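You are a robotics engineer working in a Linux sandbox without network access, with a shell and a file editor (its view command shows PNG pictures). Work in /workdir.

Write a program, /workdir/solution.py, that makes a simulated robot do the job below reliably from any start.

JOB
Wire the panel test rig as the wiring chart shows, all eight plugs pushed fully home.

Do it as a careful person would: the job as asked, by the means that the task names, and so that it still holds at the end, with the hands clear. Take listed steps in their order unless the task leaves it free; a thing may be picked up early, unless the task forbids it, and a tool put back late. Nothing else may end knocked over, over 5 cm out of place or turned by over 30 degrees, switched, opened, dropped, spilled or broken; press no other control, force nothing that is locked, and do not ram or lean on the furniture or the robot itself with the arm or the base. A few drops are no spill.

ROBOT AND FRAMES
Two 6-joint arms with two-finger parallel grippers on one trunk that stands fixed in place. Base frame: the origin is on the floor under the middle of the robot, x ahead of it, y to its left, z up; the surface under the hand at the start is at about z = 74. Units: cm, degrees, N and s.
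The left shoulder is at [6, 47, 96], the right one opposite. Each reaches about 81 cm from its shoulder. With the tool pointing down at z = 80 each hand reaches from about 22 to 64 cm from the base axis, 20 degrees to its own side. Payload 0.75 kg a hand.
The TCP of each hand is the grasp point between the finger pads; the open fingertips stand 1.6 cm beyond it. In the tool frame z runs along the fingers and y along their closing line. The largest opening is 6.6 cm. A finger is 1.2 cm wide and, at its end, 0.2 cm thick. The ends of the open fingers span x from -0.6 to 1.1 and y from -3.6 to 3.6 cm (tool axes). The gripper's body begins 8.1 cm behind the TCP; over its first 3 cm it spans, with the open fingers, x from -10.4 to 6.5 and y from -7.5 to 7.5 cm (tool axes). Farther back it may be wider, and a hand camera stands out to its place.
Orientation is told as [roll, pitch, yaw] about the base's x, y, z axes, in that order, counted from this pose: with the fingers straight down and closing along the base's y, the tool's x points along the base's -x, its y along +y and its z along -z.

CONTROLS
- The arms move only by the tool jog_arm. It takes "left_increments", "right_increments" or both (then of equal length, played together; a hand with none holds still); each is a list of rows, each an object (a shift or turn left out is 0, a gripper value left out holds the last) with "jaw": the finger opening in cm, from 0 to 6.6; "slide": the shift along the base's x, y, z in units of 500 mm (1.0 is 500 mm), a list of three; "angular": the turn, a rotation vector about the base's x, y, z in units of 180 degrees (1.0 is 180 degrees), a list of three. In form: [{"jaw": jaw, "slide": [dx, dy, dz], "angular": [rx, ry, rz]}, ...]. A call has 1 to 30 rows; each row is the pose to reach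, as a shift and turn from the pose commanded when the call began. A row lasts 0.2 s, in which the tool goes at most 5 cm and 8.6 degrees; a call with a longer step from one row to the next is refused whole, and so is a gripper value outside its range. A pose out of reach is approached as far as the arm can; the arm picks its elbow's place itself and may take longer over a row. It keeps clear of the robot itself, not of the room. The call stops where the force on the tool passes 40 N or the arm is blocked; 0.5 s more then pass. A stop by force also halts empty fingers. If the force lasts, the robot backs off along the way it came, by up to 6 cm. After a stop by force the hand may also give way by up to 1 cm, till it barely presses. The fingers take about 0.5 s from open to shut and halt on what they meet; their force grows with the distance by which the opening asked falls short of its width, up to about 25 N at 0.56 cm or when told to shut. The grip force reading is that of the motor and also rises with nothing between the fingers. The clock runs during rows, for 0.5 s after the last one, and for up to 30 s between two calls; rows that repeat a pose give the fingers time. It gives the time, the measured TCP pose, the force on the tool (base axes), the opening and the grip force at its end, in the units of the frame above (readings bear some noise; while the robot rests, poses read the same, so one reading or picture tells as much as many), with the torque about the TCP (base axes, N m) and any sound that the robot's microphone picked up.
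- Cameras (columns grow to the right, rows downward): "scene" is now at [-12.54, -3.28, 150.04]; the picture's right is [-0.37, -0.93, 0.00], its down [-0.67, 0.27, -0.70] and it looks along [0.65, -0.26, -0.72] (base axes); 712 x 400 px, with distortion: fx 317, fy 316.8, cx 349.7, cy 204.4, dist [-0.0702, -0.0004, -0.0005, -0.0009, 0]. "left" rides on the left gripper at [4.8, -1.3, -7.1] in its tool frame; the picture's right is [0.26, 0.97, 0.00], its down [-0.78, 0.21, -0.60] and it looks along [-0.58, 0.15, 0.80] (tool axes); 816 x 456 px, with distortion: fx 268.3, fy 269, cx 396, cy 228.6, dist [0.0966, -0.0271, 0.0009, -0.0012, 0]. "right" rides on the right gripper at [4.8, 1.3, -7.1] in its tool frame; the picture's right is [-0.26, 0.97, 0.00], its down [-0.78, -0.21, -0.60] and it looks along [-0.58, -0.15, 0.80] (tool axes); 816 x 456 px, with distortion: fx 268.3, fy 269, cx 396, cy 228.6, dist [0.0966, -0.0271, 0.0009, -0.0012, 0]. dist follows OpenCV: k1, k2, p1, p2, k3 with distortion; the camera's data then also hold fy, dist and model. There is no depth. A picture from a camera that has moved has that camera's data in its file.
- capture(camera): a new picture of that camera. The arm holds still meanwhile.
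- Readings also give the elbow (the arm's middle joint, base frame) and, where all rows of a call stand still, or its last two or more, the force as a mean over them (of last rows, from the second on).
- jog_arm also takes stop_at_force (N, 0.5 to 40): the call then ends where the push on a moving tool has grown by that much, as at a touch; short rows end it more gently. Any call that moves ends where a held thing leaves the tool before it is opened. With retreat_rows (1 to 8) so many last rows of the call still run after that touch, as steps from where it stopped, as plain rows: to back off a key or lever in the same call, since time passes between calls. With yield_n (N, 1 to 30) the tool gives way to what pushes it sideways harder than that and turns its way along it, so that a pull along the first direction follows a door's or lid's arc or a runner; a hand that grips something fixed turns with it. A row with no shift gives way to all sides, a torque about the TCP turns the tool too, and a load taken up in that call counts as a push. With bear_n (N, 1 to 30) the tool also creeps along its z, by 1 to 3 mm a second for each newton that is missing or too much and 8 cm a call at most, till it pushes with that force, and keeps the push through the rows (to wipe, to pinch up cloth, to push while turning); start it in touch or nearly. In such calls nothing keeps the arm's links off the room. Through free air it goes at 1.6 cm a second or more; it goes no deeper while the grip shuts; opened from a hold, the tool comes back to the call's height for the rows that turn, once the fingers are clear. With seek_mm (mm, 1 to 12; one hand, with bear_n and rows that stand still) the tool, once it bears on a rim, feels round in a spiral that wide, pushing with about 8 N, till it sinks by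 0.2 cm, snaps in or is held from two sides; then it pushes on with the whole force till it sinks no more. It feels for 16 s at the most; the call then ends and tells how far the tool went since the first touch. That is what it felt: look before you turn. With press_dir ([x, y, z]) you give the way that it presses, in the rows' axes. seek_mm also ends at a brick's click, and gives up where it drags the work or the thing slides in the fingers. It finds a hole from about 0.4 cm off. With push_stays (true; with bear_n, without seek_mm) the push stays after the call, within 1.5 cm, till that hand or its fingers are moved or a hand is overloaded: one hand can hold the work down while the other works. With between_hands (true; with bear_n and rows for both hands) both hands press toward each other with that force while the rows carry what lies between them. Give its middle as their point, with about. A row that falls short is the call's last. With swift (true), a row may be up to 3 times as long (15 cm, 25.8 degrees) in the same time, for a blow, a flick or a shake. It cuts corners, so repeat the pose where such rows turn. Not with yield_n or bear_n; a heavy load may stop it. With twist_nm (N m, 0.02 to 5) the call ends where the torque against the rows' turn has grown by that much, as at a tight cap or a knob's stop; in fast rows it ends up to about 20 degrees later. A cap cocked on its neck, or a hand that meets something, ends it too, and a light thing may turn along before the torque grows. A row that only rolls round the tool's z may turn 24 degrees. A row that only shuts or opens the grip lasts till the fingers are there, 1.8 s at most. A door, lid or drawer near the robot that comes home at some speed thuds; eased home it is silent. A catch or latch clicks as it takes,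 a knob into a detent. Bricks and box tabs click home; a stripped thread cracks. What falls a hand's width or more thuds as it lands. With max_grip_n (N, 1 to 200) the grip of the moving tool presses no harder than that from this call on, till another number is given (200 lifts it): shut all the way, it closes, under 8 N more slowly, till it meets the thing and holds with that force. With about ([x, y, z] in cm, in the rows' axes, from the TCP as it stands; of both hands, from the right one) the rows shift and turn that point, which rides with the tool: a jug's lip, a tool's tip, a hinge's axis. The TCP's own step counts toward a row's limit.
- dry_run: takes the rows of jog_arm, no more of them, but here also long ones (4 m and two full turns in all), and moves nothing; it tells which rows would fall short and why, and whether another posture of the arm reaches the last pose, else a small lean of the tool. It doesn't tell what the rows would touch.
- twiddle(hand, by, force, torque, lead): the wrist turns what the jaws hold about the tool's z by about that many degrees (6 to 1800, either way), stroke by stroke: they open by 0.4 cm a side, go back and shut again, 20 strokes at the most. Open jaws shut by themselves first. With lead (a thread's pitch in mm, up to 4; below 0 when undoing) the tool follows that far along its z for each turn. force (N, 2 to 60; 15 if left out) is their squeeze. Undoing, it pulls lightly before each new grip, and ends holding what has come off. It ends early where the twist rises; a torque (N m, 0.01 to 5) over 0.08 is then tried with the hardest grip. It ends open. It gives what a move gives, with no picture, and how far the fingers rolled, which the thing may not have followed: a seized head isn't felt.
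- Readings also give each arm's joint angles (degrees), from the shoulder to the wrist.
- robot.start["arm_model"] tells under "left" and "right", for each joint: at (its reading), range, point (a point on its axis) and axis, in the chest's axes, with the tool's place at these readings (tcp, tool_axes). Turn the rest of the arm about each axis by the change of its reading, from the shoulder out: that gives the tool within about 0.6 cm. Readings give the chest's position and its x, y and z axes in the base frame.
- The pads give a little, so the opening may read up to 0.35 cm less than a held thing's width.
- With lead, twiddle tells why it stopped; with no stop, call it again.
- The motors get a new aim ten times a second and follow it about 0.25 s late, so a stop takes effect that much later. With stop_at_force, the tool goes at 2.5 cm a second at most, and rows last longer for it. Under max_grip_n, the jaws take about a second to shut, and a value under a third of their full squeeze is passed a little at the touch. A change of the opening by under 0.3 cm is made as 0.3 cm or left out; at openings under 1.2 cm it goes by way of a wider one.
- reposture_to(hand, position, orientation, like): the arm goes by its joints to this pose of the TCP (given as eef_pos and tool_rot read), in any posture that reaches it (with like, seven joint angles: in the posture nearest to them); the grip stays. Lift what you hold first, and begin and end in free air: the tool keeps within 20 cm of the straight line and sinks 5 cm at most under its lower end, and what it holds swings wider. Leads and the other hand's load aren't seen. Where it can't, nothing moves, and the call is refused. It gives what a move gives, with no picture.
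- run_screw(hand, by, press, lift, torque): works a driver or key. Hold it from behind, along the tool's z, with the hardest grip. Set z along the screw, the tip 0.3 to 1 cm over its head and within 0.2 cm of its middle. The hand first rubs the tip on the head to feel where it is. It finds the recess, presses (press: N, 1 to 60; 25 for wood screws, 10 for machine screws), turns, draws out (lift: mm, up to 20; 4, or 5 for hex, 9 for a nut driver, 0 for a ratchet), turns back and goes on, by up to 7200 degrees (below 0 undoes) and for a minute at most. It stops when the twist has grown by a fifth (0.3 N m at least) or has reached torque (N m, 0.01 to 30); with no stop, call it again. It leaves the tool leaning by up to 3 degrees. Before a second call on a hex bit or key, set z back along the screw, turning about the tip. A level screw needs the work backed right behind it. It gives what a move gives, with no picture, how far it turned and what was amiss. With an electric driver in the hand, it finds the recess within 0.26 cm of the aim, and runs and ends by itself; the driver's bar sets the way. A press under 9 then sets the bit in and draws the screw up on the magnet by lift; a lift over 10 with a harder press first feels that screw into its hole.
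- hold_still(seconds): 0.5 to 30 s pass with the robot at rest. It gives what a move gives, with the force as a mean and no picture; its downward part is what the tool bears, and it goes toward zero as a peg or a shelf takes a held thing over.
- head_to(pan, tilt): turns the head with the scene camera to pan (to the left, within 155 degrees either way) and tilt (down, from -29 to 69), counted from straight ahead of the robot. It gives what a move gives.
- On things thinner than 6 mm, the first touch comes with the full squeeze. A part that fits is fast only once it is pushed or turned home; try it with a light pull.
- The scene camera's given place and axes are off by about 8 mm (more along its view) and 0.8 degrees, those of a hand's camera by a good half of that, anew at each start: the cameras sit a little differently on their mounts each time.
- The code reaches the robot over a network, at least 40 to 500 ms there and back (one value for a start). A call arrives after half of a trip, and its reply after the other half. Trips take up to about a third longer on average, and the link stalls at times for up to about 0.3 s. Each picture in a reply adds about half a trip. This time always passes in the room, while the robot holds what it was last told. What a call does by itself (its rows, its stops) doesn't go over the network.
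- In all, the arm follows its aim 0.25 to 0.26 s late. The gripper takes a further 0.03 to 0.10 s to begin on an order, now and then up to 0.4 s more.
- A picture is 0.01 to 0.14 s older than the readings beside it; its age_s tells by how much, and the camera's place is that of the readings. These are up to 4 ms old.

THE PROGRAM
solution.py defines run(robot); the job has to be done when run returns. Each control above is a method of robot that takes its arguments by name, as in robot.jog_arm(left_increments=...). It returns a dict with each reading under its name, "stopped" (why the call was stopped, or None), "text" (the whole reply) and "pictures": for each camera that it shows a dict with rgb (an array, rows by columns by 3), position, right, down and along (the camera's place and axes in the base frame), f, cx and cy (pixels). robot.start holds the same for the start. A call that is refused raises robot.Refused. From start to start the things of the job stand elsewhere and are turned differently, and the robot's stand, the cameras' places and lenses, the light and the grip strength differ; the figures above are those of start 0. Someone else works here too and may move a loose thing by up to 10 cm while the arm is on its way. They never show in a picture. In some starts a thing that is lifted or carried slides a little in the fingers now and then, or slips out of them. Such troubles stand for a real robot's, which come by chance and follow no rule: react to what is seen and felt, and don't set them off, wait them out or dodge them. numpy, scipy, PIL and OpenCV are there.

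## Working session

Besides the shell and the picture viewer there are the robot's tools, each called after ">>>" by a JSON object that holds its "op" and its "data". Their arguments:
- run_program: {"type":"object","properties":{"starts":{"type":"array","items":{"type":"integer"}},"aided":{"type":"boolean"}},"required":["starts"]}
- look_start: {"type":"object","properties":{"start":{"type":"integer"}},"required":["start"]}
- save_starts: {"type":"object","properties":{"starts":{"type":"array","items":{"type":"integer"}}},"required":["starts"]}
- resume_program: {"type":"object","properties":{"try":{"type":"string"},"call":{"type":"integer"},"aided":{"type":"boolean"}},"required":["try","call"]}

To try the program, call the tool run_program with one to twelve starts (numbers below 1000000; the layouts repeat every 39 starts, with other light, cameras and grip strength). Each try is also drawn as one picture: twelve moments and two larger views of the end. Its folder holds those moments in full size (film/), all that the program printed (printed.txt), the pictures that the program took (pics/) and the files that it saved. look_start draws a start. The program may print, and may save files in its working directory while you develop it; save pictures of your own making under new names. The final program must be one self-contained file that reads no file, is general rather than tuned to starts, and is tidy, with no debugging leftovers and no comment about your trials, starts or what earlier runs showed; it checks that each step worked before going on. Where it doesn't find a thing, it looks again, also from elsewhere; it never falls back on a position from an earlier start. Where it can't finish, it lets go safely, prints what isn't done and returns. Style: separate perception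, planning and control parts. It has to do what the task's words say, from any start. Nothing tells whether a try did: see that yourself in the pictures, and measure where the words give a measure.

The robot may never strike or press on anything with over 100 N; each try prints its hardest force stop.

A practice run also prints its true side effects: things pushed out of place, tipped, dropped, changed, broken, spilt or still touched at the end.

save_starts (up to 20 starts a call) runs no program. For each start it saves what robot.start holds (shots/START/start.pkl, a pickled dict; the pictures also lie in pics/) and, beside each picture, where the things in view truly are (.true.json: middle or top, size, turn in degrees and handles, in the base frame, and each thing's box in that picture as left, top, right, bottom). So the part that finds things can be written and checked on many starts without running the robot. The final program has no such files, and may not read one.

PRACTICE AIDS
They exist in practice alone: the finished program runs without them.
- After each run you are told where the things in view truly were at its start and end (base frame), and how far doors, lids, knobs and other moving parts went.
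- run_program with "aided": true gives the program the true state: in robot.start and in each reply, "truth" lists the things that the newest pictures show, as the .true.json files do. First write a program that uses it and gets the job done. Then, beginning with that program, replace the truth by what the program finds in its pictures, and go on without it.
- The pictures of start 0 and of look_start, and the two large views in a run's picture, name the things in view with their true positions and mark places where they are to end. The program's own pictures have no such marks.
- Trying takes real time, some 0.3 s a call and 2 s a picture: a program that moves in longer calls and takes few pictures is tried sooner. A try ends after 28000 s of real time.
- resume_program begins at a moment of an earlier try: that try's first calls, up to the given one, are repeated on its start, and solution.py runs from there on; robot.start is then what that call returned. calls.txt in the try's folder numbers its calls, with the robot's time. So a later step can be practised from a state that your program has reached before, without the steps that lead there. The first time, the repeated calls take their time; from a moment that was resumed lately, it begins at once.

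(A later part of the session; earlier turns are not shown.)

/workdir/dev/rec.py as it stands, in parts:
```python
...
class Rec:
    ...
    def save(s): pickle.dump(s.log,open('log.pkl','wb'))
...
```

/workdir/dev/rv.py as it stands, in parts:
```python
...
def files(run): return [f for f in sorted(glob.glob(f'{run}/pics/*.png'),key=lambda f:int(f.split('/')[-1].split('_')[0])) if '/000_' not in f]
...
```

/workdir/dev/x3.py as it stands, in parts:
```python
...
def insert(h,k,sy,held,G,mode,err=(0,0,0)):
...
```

```bash
cd /workdir; cat runs/013_start37/printed.txt | cut -c1-330; ls runs/013_start37 runs/013_start37/film
```

```text
   #5 pic2 r like 0.976 ink 10.1 [ 2.43  0.62 -0.03 -2.57 -4.26 -0.18] 
   #5 pic2 r like 0.974 ink 13.1 [ 0.26 -0.25  0.05 -0.21  0.05  0.02] 
   #10 pic4 l like 0.960 ink 7.9 [-2.53  0.76  3.83  0.42  0.09  0.09] 
   #10 pic4 l like 0.966 ink 5.8 [-0.03 -0.17  0.01  0.06 -0.01 -0.07] 
rig (52.47 -7.39 75.26 | 0.0 0.1 0.0) true (51.75 -7.50 75.00 | 0.0 0.0 0.0)
   #12 pic5 l like 0.876 ink 6.2 [0. 0. 0. 0. 0. 0.] NOT LOCATED
   #13 pic6 r like 0.901 ink 11.8 [ 0.4   0.17  0.54 -0.15 -0.04  0.06] 
#13 t=25 pic6 survey r(-6.3,4.4,-1,q1.0) r(-6.3,13.4,-1,q0.9) b(-6.3,31.5,1,q0.9) b(-6.3,22.5,-0,q0.9) w(-6.2,-4.5,0,q0.9) w(-6.2,-13.5,-0,q1.0) r(-6.5,13.5,-0,q1.0) r(-6.5,4.6,1,q0.9) y(-6.5,-31.5,-1,q1.0) y(-6.5,-22.6,-1,q1.0) b(-6.5,22.5,-1,q1.0) b(-6.5,31.5,-0,q1.0) w(-6.5,-4.5,1,q0.9) w(-6.5,-13.5,-0,q0.9)
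   #14 pic7 l like 0.875 ink 6.2 [0. 0. 0. 0. 0. 0.] NOT LOCATED
   #15 pic8 r like 0.901 ink 11.8 [ 0.04 -0.04  0.05 -0.01  0.01 -0.01] 
#15 t=25 pic8 survey r(-6.5,4.4,-1,q1.0) r(-6.5,13.4,-1,q0.8) b(-6.4,31.5,0,q0.9) b(-6.4,22.5,0,q0.9) w(-6.5,-4.5,-0,q1.0) w(-6.5,-13.5,-0,q1.0) r(-6.5,13.5,-0,q1.0) r(-6.5,4.6,1,q0.9) y(-6.5,-31.5,-1,q1.0) y(-6.5,-22.6,-1,q1.0) b(-6.5,22.5,-1,q0.9) b(-6.5,31.5,-1,q1.0) w(-6.5,-13.5,-0,q1.0) w(-6.5,-4.5,1,q0.9)
MOVE red right lean 20 (-6.51 4.44 0.65 | -0.1 0.0 -1.2) -> (0.00 9.00 3.20 | 30.0 0.0 0.0) end 1
   #17 pic9 r like 0.989 ink 7.4 [ 0.04 -0.09 -0.17  0.05 -0.08  0.02] 
   hover (-6.48 4.50 0.65 | -0.4 0.1 -0.2) q1.00 TRUE (-7.85 13.50 0.60|0 90) (-7.85 4.50 0.60|0 90)
   #21 took gap 1.2 held [ 0.   -0.17  0.   -0.07  0.   -0.07]
   #24 pic10 r like 0.988 ink 6.6 [-0.06  0.18  0.13  0.04 -0.09  0.12] 
   held change [-0.04  0.01  0.01 -0.06 -0.   -0.05] plug (-2.46 8.70 2.45 | 29.7 0.3 -0.2) TRUE (-7.85 13.50 0.60|-1 90) (-3.85 8.70 2.40|-1 90)
   before press (-1.38 9.05 3.15 | 30.0 0.1 0.2)
   #27 ['the right tool went since the first touch: [0.83, 0.12, -0.08]', 'stopped in row 3 (right hand): the force on the tool passed its limit at 40 N (the readings are from after the stop); the commanded pose is now the measured one']
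   #27 press (20,) False (-0.26 9.33 2.78 | 27.1 5.8 5.2) [2.  0.3 5.2] 1.23
   before press (-0.26 9.33 2.78 | 27.1 5.8 5.2)
   #28 ['the right tool went since the first touch: [0.02, -0.06, 0.08]', 'stopped in row 3 (right hand): the force on the tool passed its limit at 40 N (the readings are from after the stop); the commanded pose is now the measured one']
   #28 press (26,) False (-0.30 9.28 2.74 | 24.8 8.8 6.8) [1.  1.  5.3] 1.2
   #31 pic11 r like 0.983 ink 8.0 [-0.05 -0.04 -0.17 -0.02  0.04 -0.04] 
   inspect (np.float64(0.5373453787477587), np.float64(1.0)) TRUE (-7.85 13.60 0.60|-5 90) (-1.85 9.00 3.10|2 94)
   #33 pic12 l like 0.875 ink 6.2 [0. 0. 0. 0. 0. 0.] NOT LOCATED
   #34 pic13 r like 0.881 ink 12.1 [ 0.04 -0.03  0.15  0.01  0.02  0.  ] 
#34 t=86 pic13 survey r(-6.4,13.3,-5,q0.9) b(-6.4,31.4,0,q1.0) b(-6.5,22.4,-1,q0.9) w(-6.5,-4.8,-1,q1.0) w(-6.5,-13.8,-0,q1.0) r(-6.4,13.5,-4,q1.0) y(-6.5,-31.6,-1,q1.0) y(-6.5,-22.6,-1,q1.0) b(-6.4,22.5,-0,q0.9) b(-6.5,31.5,-1,q1.0) w(-6.5,-4.5,1,q0.9) w(-6.5,-13.5,-0,q0.9)
MOVE white right lean 20 (-6.49 -4.76 0.60 | 0.0 0.1 -0.6) -> (0.00 -7.20 3.20 | 0.0 0.0 0.0) end 0
   #36 pic14 r like 0.991 ink 5.8 [ 0.01  0.04 -0.03  0.04 -0.05  0.01] 
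   hover (-6.54 -4.50 0.60 | 0.0 0.1 -0.1) q0.94 TRUE (-7.95 -4.50 0.60|0 90) (-7.95 -13.50 0.60|0 90)
   #40 took gap 1.5 held [ 0.    0.19  0.   -0.07  0.   -0.1 ]
   #43 pic15 r like 0.989 ink 5.6 [ 0.04 -0.02  0.02 -0.02  0.02  0.01] 
   held change [ 0.02  1.02 -0.01  0.05  0.    0.  ] plug (-2.58 -7.35 2.67 | -0.3 1.5 0.1) TRUE (-3.95 -7.40 2.70|0 90) (-7.85 -13.60 0.60|2 90)
   before press (-1.23 -7.16 3.15 | -0.1 -0.0 -0.1)
   #46 ['the right tool went since the first touch: [0.53, -0.12, -0.08]']
   #46 press (20,) False (-0.42 -7.06 2.90 | -1.5 3.3 1.4) [-19.2  -8.7  -4.4] 1.5
   before press (-0.42 -7.06 2.90 | -1.5 3.3 1.4)
   #47 ['the right tool went since the first touch: [0.57, 0.03, 0.23]', 'heard: snap', 'stopped in row 3 (right hand): the force on the tool passed its limit at 40 N (the readings are from after the stop); the commanded pose is now the measured one']
   #47 press (26,) True (0.12 -7.11 3.13 | -1.9 4.6 2.0) [-1.9 -1.9  1. ] 1.53
   #50 pic16 r like 0.988 ink 14.4 [-0.01 -0.02  0.02 -0.07 -0.02  0.03] 
   inspect (np.float64(-0.015876006765092265), np.float64(0.8198198198198198)) TRUE (-1.45 -7.20 3.20|0 89) (-7.85 -13.60 0.60|4 90)
   #52 pic17 l like 0.874 ink 6.2 [0. 0. 0. 0. 0. 0.] NOT LOCATED
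   #53 pic18 r like 0.881 ink 10.0 [ 0.01 -0.1  -0.    0.02 -0.    0.01] 
#53 t=144 pic18 survey r(-6.5,13.3,-5,q0.7) b(-6.5,31.4,0,q0.9) b(-6.5,22.3,-1,q0.9) w(-6.5,-13.8,4,q1.0) r(-6.5,13.4,-4,q1.0) y(-6.5,-31.6,-1,q1.0) y(-6.5,-22.6,-1,q1.0) b(-6.5,22.4,-1,q0.9) b(-6.5,31.4,-0,q1.0) w(-6.4,-13.5,4,q0.9)
MOVE blue left lean 20 (-6.51 22.42 0.60 | -0.2 0.1 -0.8) -> (-14.00 10.50 0.60 | 0.0 0.0 0.0) end None
   #55 pic19 l like 0.991 ink 5.8 [-0.05  0.22 -0.02  0.02 -0.04  0.01] 
   hover (-6.52 22.48 0.60 | -0.1 0.1 0.2) q1.00 TRUE (-7.95 31.50 0.60|0 90) (-8.05 22.50 0.60|0 90)
   #59 took gap 2.49 held [ 0.   -0.08  0.   -0.15  0.   -0.01]
   #65 pic20 l like 0.871 ink 6.2 [0. 0. 0. 0. 0. 0.] NOT LOCATED
   #66 pic21 r like 0.871 ink 10.3 [0. 0. 0. 0. 0. 0.] NOT LOCATED
#66 t=171 pic21 survey r(-6.6,13.2,-5,q0.9) b(-7.1,31.1,27,q0.9) b(-14.4,9.3,-25,q0.9) w(-6.6,-13.8,4,q1.0) r(-6.4,13.6,-5,q1.0) y(-6.5,-31.5,-1,q1.0) y(-6.5,-22.5,-1,q1.0) b(-7.0,31.6,29,q1.0) b(-14.2,9.6,-25,q1.0) w(-6.4,-13.5,4,q0.9)
MOVE blue left lean 20 (-14.18 9.61 0.60 | -0.2 0.1 -24.9) -> (-14.00 10.50 0.60 | 0.0 0.0 0.0) end None
   #68 pic22 l like 0.963 ink 10.5 [ 0.1   0.06  0.07 -0.04  0.03  0.  ] 
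   hover (-14.25 9.52 0.59 | -0.0 0.4 -24.4) q1.00 TRUE (-8.35 30.70 0.60|29 90) (-15.55 10.10 0.60|-24 88)
   #72 took gap 2.49 held [ 0.    0.81  0.   -0.3   0.   -0.13]
   #78 pic23 l like 0.869 ink 6.2 [0. 0. 0. 0. 0. 0.] NOT LOCATED
   #79 pic24 r like 0.868 ink 10.3 [0. 0. 0. 0. 0. 0.] NOT LOCATED
#79 t=197 pic24 survey r(-6.7,13.3,-5,q1.0) b(-7.3,31.1,29,q0.9) b(-13.7,9.6,-20,q0.9) w(-6.7,-13.7,4,q1.0) r(-6.4,13.6,-5,q1.0) y(-6.5,-31.5,-1,q1.0) y(-6.5,-22.5,-1,q1.0) b(-7.2,31.4,31,q1.0) b(-13.4,9.7,-20,q1.0) w(-6.4,-13.5,4,q0.9)
MOVE blue left lean 30 (-7.16 31.39 0.59 | -0.1 0.2 30.8) -> (-14.00 1.50 0.60 | 0.0 0.0 0.0) end None
   #81 pic25 l like 0.991 ink 2.6 [-0.29  0.1  -0.31  0.09  0.03  0.05] 
   hover (-7.20 31.24 0.60 | -0.2 0.1 29.7) q1.00 TRUE (-8.45 30.50 0.60|30 90) (-14.85 10.20 0.60|-19 88)
   #85 took gap 2.49 held [ 0.    0.07  0.   -0.03  0.   -0.07]
   #91 pic26 l like 0.862 ink 6.2 [0. 0. 0. 0. 0. 0.] NOT LOCATED
   #92 pic27 r like 0.857 ink 10.4 [0. 0. 0. 0. 0. 0.] NOT LOCATED
#92 t=226 pic27 survey r(-6.5,13.4,-5,q0.9) b(-14.0,1.5,-13,q1.0) b(-15.2,9.3,35,q1.0) w(-6.5,-13.6,4,q1.0) r(-6.4,13.6,-5,q1.0) y(-6.5,-31.5,-1,q1.0) y(-6.5,-22.5,-1,q1.0) b(-15.1,9.5,37,q0.8) b(-13.9,1.7,-14,q1.0) w(-6.4,-13.5,4,q1.0)
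MOVE blue right lean 20 (-14.04 1.54 0.60 | 0.2 0.1 -13.5) -> (-11.50 -10.50 0.60 | 0.0 0.0 0.0) end None
   #94 pic28 r like 0.978 ink 10.5 [-0.03  0.03  0.01 -0.   -0.04 -0.06] 
   hover (-14.00 1.55 0.59 | 0.1 0.4 -14.2) q1.00 TRUE (-15.45 1.90 0.70|-14 88) (-16.35 8.60 0.60|36 89)
   #98 took gap 2.49 held [ 0.    0.16  0.   -0.19  0.    0.04]
   #104 pic29 l like 0.859 ink 6.2 [0. 0. 0. 0. 0. 0.] NOT LOCATED
   #105 pic30 r like 0.887 ink 9.8 [ 0.01 -0.05 -0.07  0.01  0.    0.01] 
#105 t=252 pic30 survey r(-6.5,13.4,-4,q0.9) y(-6.5,-22.6,0,q1.0) b(-12.3,-11.6,-59,q1.0) b(-13.4,7.4,34,q0.6) w(-6.4,-13.6,4,q1.0) r(-6.4,13.4,-5,q1.0) y(-6.5,-31.6,-1,q1.0) y(-6.5,-22.6,-1,q1.0) b(-12.9,8.3,41,q0.6) b(-12.2,-11.5,-58,q1.0) w(-6.4,-13.5,4,q0.9)
MOVE blue right lean 20 (-13.38 7.37 0.60 | 0.0 0.0 34.3) -> (0.00 -1.80 3.20 | 0.0 0.0 0.0) end 0
   #107 pic31 r like 0.973 ink 9.9 [-0.18  0.01  0.02  0.02 -0.05 -0.04] 
   hover None TRUE (-13.05 -10.30 0.70|-58 87) (-14.95 7.10 1.30|180 90)
Traceback (most recent call last):
  File "solution.py", line 1200, in run
    try: _run(R)
         ~~~~^^^
  File "solution.py", line 1148, in run
    Job(robot).wire()
    ~~~~~~~~~~~~~~~^^
  File "solution.py", line 1144, in wire
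    self.step(colour, ends)
    ~~~~~~~~~^^^^^^^^^^^^^^
  File "solution.py", line 1136, in step
    held = self.take(hand, move)
  File "solution.py", line 1179, in g
    o=f(*a,**k)
  File "solution.py", line 1063, in take
    raise Setback(f"the {move.colour} plug is not where it was")
<run_path>.Setback: the blue plug is not where it was
calls 107 pics 31 cpu 22 time None
runs/013_start37:
calls.txt
film
film.png
log.pkl
pics
printed.txt
solution.py
views.pkl

runs/013_start37/film:
00_0s.png
01_20s.png
02_33s.png
03_52s.png
04_76s.png
05_98s.png
06_126s.png
07_152s.png
08_171s.png
09_203s.png
10_232s.png
11_259s.png
```

```bash
cd /workdir; cat runs/011_start2/printed.txt | cut -c1-260 | tail -80; grep -n "def give" -B3 -A25 runs/011_start2/solution.py; tail -90 runs/011_start2/solution.py
```

```text
#28 pushed like 0.983 ink 5.9 [ 0.04 -0.01  0.02 -0.04 -0.01  0.03] True
   held [ 0.08 -3.7  -1.32 -0.1  -0.05  0.04] 0.875 plug [-0.74 -1.71 -0.45  0.04 -7.21  3.23] [(array([-1.35, -7.2 ,  3.2 ]), 0.0, 90)]
#29 open None [-0.53  0.72 -0.38  0.17 -7.13  3.11] [ 2.1  2.  -0.7] [0.03 0.06 0.02] 3.1 ['stops so far: 1, the hardest at 40 N']
#31  like 0.917 ink 15.4 [ 0.05  0.   -0.04 -0.06 -0.02  0.01] True
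[('white', array([-1.35, -7.2 ,  3.2 ]), 0.0, 90), ('white', array([ -7.85, -13.6 ,   0.6 ]), 4.0, 90)]
#33 hover like 0.994 ink 1.4 [ 0.05  0.   -0.03 -0.01  0.01  0.03] True
plug [ -6.48 -13.45   0.6 ] 3.493135241559019 0.9147286821705426
  down [-0.51  0.12  0.39  0.09 -0.04  0.12]
  down [ 0.61 -0.27  0.2   0.21  0.31  0.19]
  down [ 0.33 -0.38 -0.11  0.05 -0.01  0.09]
#37 down like 0.991 ink 1.9 [-0.03  0.06 -0.03  0.04 -0.02 -0.02] True
plug [ -6.49 -13.43   0.6 ] 4.054636413528521 0.7222222222222222
gap 1.48 32.9
#39 shut like 0.987 ink 0.3 [-0.05  0.02 -0.06  0.02 -0.   -0.03] False
plug [ -0.08   0.     1.97  -6.29 -13.46   0.61] 0.573170731707317 held [ 0.1   0.21 -1.78 -0.02 -0.09  0.04]
#40 near None [  0.37   0.74  -0.13  -3.26 -24.96   3.27] [-3.3 -2.3  2.4] [-0.08  0.06 -0.02] 1.48 ['stops so far: 1, the hardest at 40 N']
#41 run_up None [  0.12  -0.48   0.1   -2.08 -24.91   3.18] [-4.2 -1.8  1.3] [ 0.07 -0.06  0.  ] 1.48 ['stops so far: 1, the hardest at 40 N']
#42 before like 0.991 ink 1.9 [ 0.03 -0.03  0.04  0.06  0.01 -0.01] True
   held [-0.2   0.45 -1.61 -0.04 -0.08  0.04] 0.4177215189873418 plug [ -0.16  -0.28   0.31  -2.04 -24.89   3.18] [(array([ -3.45, -24.9 ,   3.2 ]), 2.0, 91)]
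#43 run_up None [  0.15   0.06  -0.08  -1.66 -25.04   3.18] [-3.8 -1.8  1.3] [ 0.08 -0.06 -0.03] 1.48 ['stops so far: 1, the hardest at 40 N']
#44 creep None [  0.16   0.19  -0.08  -1.22 -25.03   3.12] [-3.7 -2.1  0.4] [ 0.08 -0.04 -0.01] 1.48 ['stops so far: 1, the hardest at 40 N']
#45 seek 4.3 stopped in row 3 (right hand): it sank and bears again, or is held from two sides; the commanded pose is now the measured one [ -1.25   3.21   0.04   0.05 -25.08   3.06] [-1.2 -0.2  4.4] [ 0.03 -0.1  -0.02] 1.48 ['the right tool went since the fir
#46 pushed like 0.983 ink 1.8 [-0.03  0.05  0.14  0.02  0.   -0.02] True
   held [-0.29 -4.92 -1.11 -0.08 -0.05  0.23] 0.8488372093023255 plug [ -1.28  -2.11   0.73   0.03 -25.03   3.24] [(array([ -1.35, -25.  ,   3.2 ]), 1.0, 90)]
#47 open None [ -1.13   2.62   0.21   0.25 -25.     3.11] [1.7 1.7 0.9] [-0.05  0.1   0.03] 3.1 ['stops so far: 1, the hardest at 40 N']
#49  like 0.691 ink 7.1 [ 0.03  0.01  0.02 -0.01 -0.   -0.01] False
[('white', array([-1.35, -7.2 ,  3.2 ]), 0.0, 90), ('white', array([ -1.35, -25.  ,   3.2 ]), 1.0, 90)]
#52 mount 0.98 like 0.855 ink 9.3 [-0.88 -0.52 -0.09 -1.33 -0.38  0.19] False
#54 mount 0.98 like 0.885 ink 12.2 [-0.85 -0.52 -0.11 -1.33 -0.34  0.23] True
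rig [46.6  -2.85 75.14] -0.4011619851605248
#56 hover like 0.992 ink 3.4 [ 0.02  0.18  0.12  0.25  0.05 -0.09] True
plug [-6.49  4.51  0.65] 0.09291087031502895 1.0
  down [-0.02  0.12 -0.19  0.09 -0.14  0.08]
  down [-0.11  0.02 -0.22 -0.05  0.15  0.07]
  down [ 0.54  0.13  0.21 -0.03  0.33 -0.36]
#60 down like 0.991 ink 3.8 [-0.07  0.09 -0.07 -0.    0.01  0.  ] True
plug [-6.48  4.51  0.65] 0.4521042622354314 0.9090909090909091
gap 1.19 33.1
#62 shut like 0.991 ink 1.7 [ 0.04  0.04 -0.05  0.02  0.02  0.03] True
plug [ 0.26 -0.23 -1.   -6.39  4.13  0.66] 1.0 held [ 0.91 -0.21 -0.65  0.05 -0.02 -0.28]
#63 near None [ 0.43  0.07  0.09 -3.57  9.1   3.22] [-4.3  5.5  1.7] [ 0.06 -0.01  0.07] 1.19 ['stops so far: 1, the hardest at 40 N']
#64 run_up None [-0.22  0.21 -0.45 -2.2   8.84  3.  ] [-4.6  5.7  0.8] [-0.06 -0.02  0.04] 1.19 ['stops so far: 1, the hardest at 40 N']
#65 before like 0.993 ink 1.2 [-0.02  0.04  0.08 -0.02 -0.03  0.03] True
   held [ 0.85 -1.66 -0.71  0.03 -0.02 -0.22] 1.0 plug [-0.29 -1.21 -0.41 -2.25  8.81  3.08] [(array([-3.65,  8.8 ,  3.  ]), 0.0, 91)]
#66 run_up None [ 0.25 -0.11  0.05 -1.8   9.07  3.21] [-5.   6.6  1.3] [-0.07 -0.05  0.03] 1.19 ['stops so far: 1, the hardest at 40 N']
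#67 creep None [ 0.25 -0.12  0.05 -1.36  8.9   3.13] [-4.9  6.2  0.5] [-0.03 -0.07  0.05] 1.19 ['stops so far: 1, the hardest at 40 N']
#68 enter None [-0.23  0.35 -0.01 -0.87  8.96  3.17] [-6.5  6.1  2.8] [ 0.06 -0.07  0.06] 1.19 ['stops so far: 1, the hardest at 40 N']
#69 push None [ 0.06  0.55 -0.03 -0.67  8.9   3.2 ] [-9.3  3.9  1.9] [0.09 0.19 0.12] 1.19 ['stops so far: 1, the hardest at 40 N']
#70 push None [-0.14  0.55  0.21 -0.49  8.9   3.2 ] [-16.9   9.3   0.9] [-0.09  0.08  0.01] 1.19 ['stops so far: 1, the hardest at 40 N']
#71 push None [ 0.05  1.05  0.16 -0.36  8.84  3.19] [-22.9  10.2   0.2] [-0.03  0.09  0.1 ] 1.19 ['stops so far: 1, the hardest at 40 N']
#72 push None [-0.33  0.73  0.35  0.04  8.84  3.2 ] [-24.3   8.9  -1.8] [-0.04  0.14 -0.08] 1.19 ['heard: snap', 'stops so far: 1, the hardest at 40 N']
#73 push None [-0.14  0.84  0.3   0.06  8.81  3.2 ] [-30.4  12.9  -0.3] [-0.14  0.2  -0.14] 1.19 ['stops so far: 1, the hardest at 40 N']
#74 push None [0.05 0.85 0.56 0.35 8.77 3.23] [-32.6  12.7  -2.8] [-0.05  0.35 -0.04] 1.19 ['stops so far: 1, the hardest at 40 N']
#75 pushed like 0.665 ink 3.5 [-0.12  0.09 -0.33 -0.15  0.2  -0.07] False
   held [ 0.99 -2.04 -0.44 -0.01 -0.01 -0.22] 0.9880952380952381 plug [0.2  0.47 0.83 0.31 8.78 3.23] [(array([-1.05,  8.9 ,  3.2 ]), 1.0, 89)]
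#76 open None [-0.57 -0.5   0.05  1.65  8.95  3.73] [-22.7   3.8  -4.6] [ 0.19 -0.24 -0.41] 2.77 ['stops so far: 1, the hardest at 40 N']
#78  like 0.126 ink 5.4 [-0.    0.31 -0.26 -0.17 -0.   -0.11] False
[('red', array([-0.85,  9.  ,  3.2 ]), 1.0, 90)]
#80 hover like 0.984 ink 2.1 [-0.12  0.5   0.15 -0.48 -0.01  0.08] True
plug [-6.4  13.51  0.65] -10.786526845321779 1.0
  down [ 0.16 -0.29 -0.21  0.33  0.24 -0.14]
  down [ 0.13  0.01  0.85  0.16 -0.04  0.17]
  down [-0.57 -0.21 -0.17  0.09 -0.24  0.02]
#84 down like 0.976 ink 2.4 [-0.01 -0.06 -0.23 -0.06 -0.05 -0.06] True
plug [-6.43 13.52  0.65] -11.032792523320044 0.8357142857142857
gap 1.19 32.8
#86 shut like 0.994 ink 0.2 [-0.    0.   -0.02 -0.01 -0.01 -0.  ] False
plug [  0.32  -0.12 -11.33  -6.39  13.52   0.66] 1.0 held [ 0.18 -0.24 -0.49  0.12 -0.01  0.09]
#87 near None [ 0.33  0.17  0.63 -3.36 27.68  3.09] [-4.8  1.5  0.9] [0.04 0.   0.05] 1.19 ['stops so far: 2, the hardest at 40 N']
#88 run_up None [-0.38 -0.15 -0.11 -2.17 27.48  3.15] [-4.   2.2  1. ] [-0.05 -0.04  0.03] 1.19 ['stops so far: 2, the hardest at 40 N']
#89 before like 0.989 ink 1.9 [ 0.19 -0.21  0.13  0.04  0.09 -0.12] True
   held [ 0.17 -0.03 -0.38  0.11 -0.01  0.08] 1.0 plug [-0.2  -0.15  0.13 -2.12 27.61  3.06] [(array([-2.85, 27.6 ,  3.1 ]), 0.0, 90)]
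#90 run_up None [-0.02  0.05 -0.02 -1.73 27.42  3.11] [-3.8  2.   1.3] [-0.06 -0.04  0.02] 1.19 ['stops so far: 2, the hardest at 40 N']
#91 creep None [ 0.09  0.19 -0.18 -1.32 27.42  3.32] [-4.7  2.4  1.5] [-0.08 -0.03  0.  ] 1.19 ['stops so far: 2, the hardest at 40 N']
#92 seek 5.0 stopped in row 3 (left hand): it sank and bears again, or is held from two sides; the commanded pose is now the measured one [ 1.34  2.2  -0.68  0.17 27.43  3.14] [ 0.1 -0.7  4.1] [ 0.06 -0.04  0.03] 1.19 ['the left tool went since the first touch
#93 pushed like 0.98 ink 1.5 [ 0.07  0.01 -0.04 -0.08  0.03 -0.  ] True
   held [ 0.35 -0.9   0.09  0.08  0.01  0.12] 0.8108108108108109 plug [ 1.59  1.33 -0.26  0.06 27.49  3.17] [(array([-0.65, 27.5 ,  3.2 ]), 0.0, 88)]
#94 open None [ 1.3   2.11 -0.85  0.15 27.42  3.14] [0.7 0.  0.7] [ 0.04  0.03 -0.01] 2.77 ['stops so far: 2, the hardest at 40 N']
#96  like 0.93 ink 4.4 [-0.04  0.16  0.2  -0.09  0.03  0.1 ] True
[('red', array([-0.65, 27.5 ,  3.2 ]), 0.0, 89), ('red', array([-0.85,  9.  ,  3.2 ]), 0.0, 90)]
704-        sweep = np.sign(joints - back) * np.maximum(np.abs(joints - back), self.PLAY)
705-        return self.follow([self.arm.chain(joints - sweep)[0], tool], pace=1.0, **options)
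706-
707:    def give(self, force):
708-        """The shift of the command that makes the soft joints push with this force (rig axes)."""
709-        slopes = self.slopes()
710-        return slopes @ (slopes[3:].T @ (self.calibration.rig[:3, :3] @ force) / 100 / self.STIFFNESS)
711-
712-    def grip(self, jaw):
713-        return self.jog([np.zeros(6)] * 2, jaw)
714-
715-    def picture(self):
716-        view = View(self.robot.capture(camera=self.side)["pictures"][self.side], self.gap)
717-        view.mask_fingers(self.mount)
718-        return view
719-
720-    def look(self, plugs=()):
721-        """A picture with the camera's pose; the box fronts in it refine the calibration."""
722-        view = self.picture()
723-        self.locate(view, plugs)
724-        return view
725-
726-    def locate(self, view, plugs=()):
727-        tool, joints = self.tool, self.joints
728-        self.calibration.age(self.side, np.linalg.norm(offset(tool, self.last_look)[3:]))
729-        self.last_look = tool
730-        expected, _, doubt = self.calibration.expect(self.side, tool, joints)
731-        solids = [carried(pose, part) for colour, pose in plugs for part in PARTS[colour]]
732-        dark = self.fronts.darkness(view, view.covered(expected, solids))
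        if view.located:
            self.calibration.learn(self.side, tool, joints, camera, covariance)
        view.pose = camera if view.located else expected


import pickle, time
np.set_printoptions(suppress=True,precision=2,linewidth=200)
class Rec:
    def __init__(s,robot):
        s._r=robot; s.start=robot.start; s.Refused=robot.Refused; s.log=[('start',{},s.strip(robot.start))]; s.truth=robot.start.get('truth'); s.n=0
    def strip(s,o): return {k:(v if k!='pictures' else {c:{a:b for a,b in p.items() if a!='rgb'} for c,p in v.items()}) for k,v in o.items()}
    def __getattr__(s,name):
        def f(**kw):
            o=getattr(s._r,name)(**kw); s.log.append((name,kw,s.strip(o))); s.n+=1
            if o.get('truth'): s.truth=o['truth']
            return o
        return f
    def save(s): pickle.dump(s.log,open('log.pkl','wb'))
def deg(d): return np.r_[np.degrees(d[:3]),d[3:]]
def true_plugs(r,rig):
    o=[]
    c=posed((*rig['centre'][:2],75),yaw=rig['yaw']+90)@posed((8.95,0,0))
    for t in r.truth:
        if t['name'].endswith(' plug'):
            k=t['name'].split()[0]; o.append((k,carried(inverse(c),t['centre']),t['yaw']-rig['yaw'],t['tilt']))
    return o
def grip_pose(pitch,back=1.7,below=0.3):
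    # tool in the plug's frame
    R=posed(pitch=pitch)@FINGERS_DOWN
    return shifted(R,np.array([-back,0,-below])-carried(R,FINGERTIP))
def setup(r):
    st=r.start; arms={s:Arm(st,s) for s in SIDES}; C=Calibration(arms,posed((50,-12,75))); F=Fronts(); rd=dict(st)
    H={s:Hand(r,s,rd,C,F) for s in SIDES}
    return C,H
def report(h,v,tag=''): print(f'#{h.robot.n}',tag,'like',round(v.likeness,3),'ink',round(v.ink,1),deg(v.surprise),v.located)
def survey(h,C,ys):
    vs=[]
    for y in ys:
        h.follow([posed((36,y,93),pitch=-20)@FINGERS_DOWN],jaw=6.6); vs.append(h.picture())
        C.mounts[h.side],q=fit_mount(vs,h.side); vs[-1].mask_fingers(h.mount); h.locate(vs[-1]); report(h,vs[-1],f'mount {q:.2f}')
    print('rig',C.rig[:3,3],heading(C.rig))
def pick(h,k,P,pitch,back=1.7,below=.3):
    G=grip_pose(pitch,back,below); gap=KINDS[k].width+2.0
    h.move(shifted(P@G,[0,0,8]),shifted(P@G,[0,0,4]),jaw=gap); v=h.look(); report(h,v,'hover')
    P,q=fit_plug(v,v.pose,k,P,spread([.1,.1,8],[.5,.5,.01]),(14,9,6,4,2,2)); print('plug',P[:3,3],heading(P),q)
    for z in (1.6,.6,0): h.move(shifted(P@G,[0,0,z]),pace=1); print('  down',deg(offset(shifted(P@G,[0,0,z]),h.fingers)))
    v=h.look(); report(h,v,'down')
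    P,q=fit_plug(v,v.pose,k,P,spread([.1,.1,8],[.5,.5,.01])); print('plug',P[:3,3],heading(P),q)
    h.grip(0); print('gap',h.gap,h.read('grip_force'))
    v=h.look([(k,P)]); report(h,v,'shut')
    P,q=fit_plug(v,v.pose,k,P,spread([2,.5,5],[.2,.3,.02])); held=inverse(v.pose@inverse(h.mount))@P; print('plug',deg(offset(P,np.eye(4))),q,'held',deg(offset(G@held,np.eye(4))))
    return held,G
def check(h,k,held,G,tag):
    v=h.look([(k,h.fingers@held)]); report(h,v,tag)
    held2,q=fit_plug(v,h.mount,k,held,spread([2,4,2],[.1,.03,.1])); print('   held',deg(offset(G@held2,np.eye(4))),q,'plug',deg(offset(v.pose@inverse(h.mount)@held2,np.eye(4))),[p[1:] for p in true_plugs(h.robot,RIG) if p[0]==k and p[1][2]>1])
    return held2
def say(h,o,held,tag): print(f'#{h.robot.n}',tag,o['stopped'],deg(offset(h.fingers@held,np.eye(4))),h.read('force'),h.read('moment'),h.gap,[l for l in o['text'].split('\n') if not l.startswith(('left_','right_','time','chest','head')) and 'joints allow' not in l])
X=np.array([1.,0,0])
def insert(h,k,sy,held,G,mode,err=(0,0,0)):
    tip=KINDS[k].tip[0]; at=lambda d: shifted(seated(sy),np.array([-tip-d,0,0])+err)@inverse(held)
    h.move(shifted(h.fingers,[0,0,4]),shifted(at(4.5),[0,0,1]),at(2)); say(h,h.readings,held,'near')
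    say(h,h.run_up(at(1.2),X),held,'run_up'); held=check(h,k,held,G,'before')
    say(h,h.run_up(at(.8),X),held,'run_up')
    say(h,h.move(at(.3),pace=.3),held,'creep')
    if mode=='seek':
        t=h.readings['time']
        o=h.jog([np.zeros(6)]*3,bear_n=20,seek_mm=4,press_dir=list(h.calibration.rig[:3,0])); say(h,o,held,f"seek {o['time']-t:.1f}")
    else:
        say(h,h.move(at(-.3),pace=.3),held,'enter')
        for i in range(6):
            d=h.give(X*4)+np.r_[0,0,0,h.calibration.rig[:3,0]*(.25 if i<3 else 0)]
            o=h.jog([d/2,d,d]); say(h,o,held,'push')
    check(h,k,held,G,'pushed')
    say(h,h.grip(KINDS[k].width+1.5),held,'open')
    h.move(shifted(h.fingers,[-1,0,3]),shifted(h.fingers,[-3,0,7])); v=h.look(); report(h,v); print([p for p in true_plugs(h.robot,RIG) if p[0]==k])
def run(robot):
    global RIG
    r=Rec(robot)
    try:
        RIG=[t for t in r.truth if 'rig' in t['name']][0]
        C,H=setup(r); h=H['right']
        H['left'].follow([posed((34,30,102))@FINGERS_DOWN])
        survey(h,C,[-10,-20,-30])
        for k,y,sy,mode in [('white',-4.5,-7.2,'push'),('white',-13.5,-25,'seek')]:
            held,G=pick(h,k,lying(k,-6.46,y),-20); insert(h,k,sy,held,G,mode)
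        h.follow([posed((34,-30,102))@FINGERS_DOWN]); h=H['left']
        survey(h,C,[10,20])
        for k,y,sy,mode in [('red',4.5,9,'push'),('red',13.5,27.5,'seek')]:
            held,G=pick(h,k,lying(k,-6.46,y),-20); insert(h,k,sy,held,G,mode)
    finally: r.save()
```

View /workdir/start0/pics/000_scene.png

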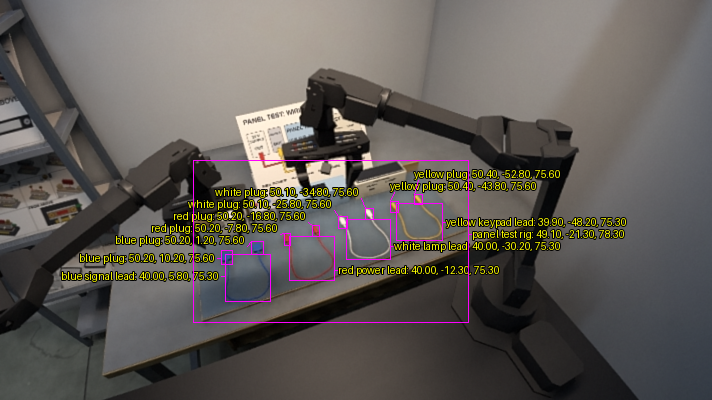

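```bash
cd /workdir; grep -n "push\|enter\|creep" runs/011_start2/printed.txt | head -9 | cut -c1-130; cat dev/t16.py; python3 - <<'E'
import sys; sys.path.insert(0,'dev')
from rv import *
F=files('runs/013_start37')
a=Image.open(F[30]).convert('RGB'); b=Image.open(F[27]).convert('RGB')
W=Image.new('RGB',(1400,700))
W.paste(a.crop((280,120,560,400)).resize((700,700),Image.LANCZOS),(0,0)); W.paste(b.crop((280,120,560,400)).resize((700,700),Image.LANCZOS),(700,0)); W.save('view/a.png')
E
```

```text
20:#20 creep None [ 0.09  0.14  0.06 -1.26 -7.09  3.11] [-4.8 -5.5  1.5] [ 0.05 -0.01 -0.06] 1.48 []
21:#21 enter None [-0.1   0.17  0.09 -0.9  -7.29  3.15] [-9.1 -7.   3.3] [ 0.05 -0.1  -0.07] 1.48 []
22:#22 push None [-0.38  0.3   0.39 -0.61 -7.35  3.18] [-10.4  -6.1   2.6] [-0.09  0.14 -0.03] 1.48 []
23:#23 push None [-0.38  0.4   0.08 -0.35 -7.3   3.14] [-18.5 -10.2   4.3] [ 0.06  0.06 -0.12] 1.48 []
24:#24 push None [-0.29  0.21 -0.08  0.06 -7.33  3.15] [-21.2  -9.4   2.5] [-0.06  0.09 -0.22] 1.48 ['heard: snap']
25:#25 push None [-0.19  0.4  -0.15  0.09 -7.33  3.15] [-28.2 -11.7   2.3] [ 0.05  0.11 -0.06] 1.48 []
26:#26 push None [-0.28  0.51 -0.39  0.1  -7.33  3.15] [-31.6 -12.    0.7] [ 0.07  0.07 -0.09] 1.48 []
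27:#27 push stopped in row 3 (right hand): the force on the tool passed its limit at 40 N (the readings are from after the stop); 
28:#28 pushed like 0.983 ink 5.9 [ 0.04 -0.01  0.02 -0.04 -0.01  0.03] True
import sys,pickle,time; sys.path.insert(0,'dev')
from lib import *
st=pickle.load(open('shots/0/start.pkl','rb')); arms={s:Arm(st,s) for s in SIDES}
Y={'blue':(31.5,22.5),'red':(13.5,4.5),'white':(-4.5,-13.5),'yellow':(-22.5,-31.5)}
def survey(P):
    S=Survey(); S.shown[:]=True
    for k,pp in P.items():
        for e,p in enumerate(pp):
            if p is not None: S.sightings.append(Sighting(k,p,1))
        t=[(seated(CHART[k][e][1]) if p is None else p)[:2,3] for e,p in enumerate(pp)]; d=max((33-abs(t[0][1]-t[1][1]))/2,2); x=(t[0][0]+t[1][0])/2-3.8-d
        im=np.zeros(BoardMap.SIZE,np.uint8); pts=np.array([t[0],[x,t[0][1]],[x,t[1][1]],t[1]]); cv2.polylines(im,[((pts-BoardMap.CORNER[:2])*10)[:,::-1].astype(np.int32)],False,1,5); S.covers[k]=im>0
    return S
for x,y,yaw,s in sorted(pickle.load(open('dev/layouts.pkl','rb')))[::2]:
    C=Calibration(arms,posed((x,y,75),yaw=yaw)@posed((8.95,0,0))); PL=Planner(C); t0=time.time()
    P={k:[lying(k,-6.46,y) for y in Y[k]] for k in Y}; o=''; n=0
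    for k,ends in work_order(survey(P)):
        while any(P[k][e] is not None for e in ends):
            m=PL.next_move(k,P[k],ends,survey(P)); n+=1
            if m is None: o+=' FAIL'; break
            e=[p is m.plug for p in P[k]].index(True); P[k][e]=None if m.end is not None else m.goal
            lean=np.degrees(np.arcsin(m.grip[0,2])); roll=np.degrees(np.arcsin(m.goal[2,1]))
            o+=f" {k[0]}{e}{m.side[0].upper()}{'' if round(lean)==20 else '/%.0f'%lean}"+(f'({m.goal[0,3]:.0f},{m.goal[1,3]:.0f})' if m.end is None else '!'+('r%.0f'%roll if roll else ''))
    print(f'{s:2d} {x:4.1f} {y:5.1f} n={n} {(time.time()-t0)/n:.2f}s',o)
```

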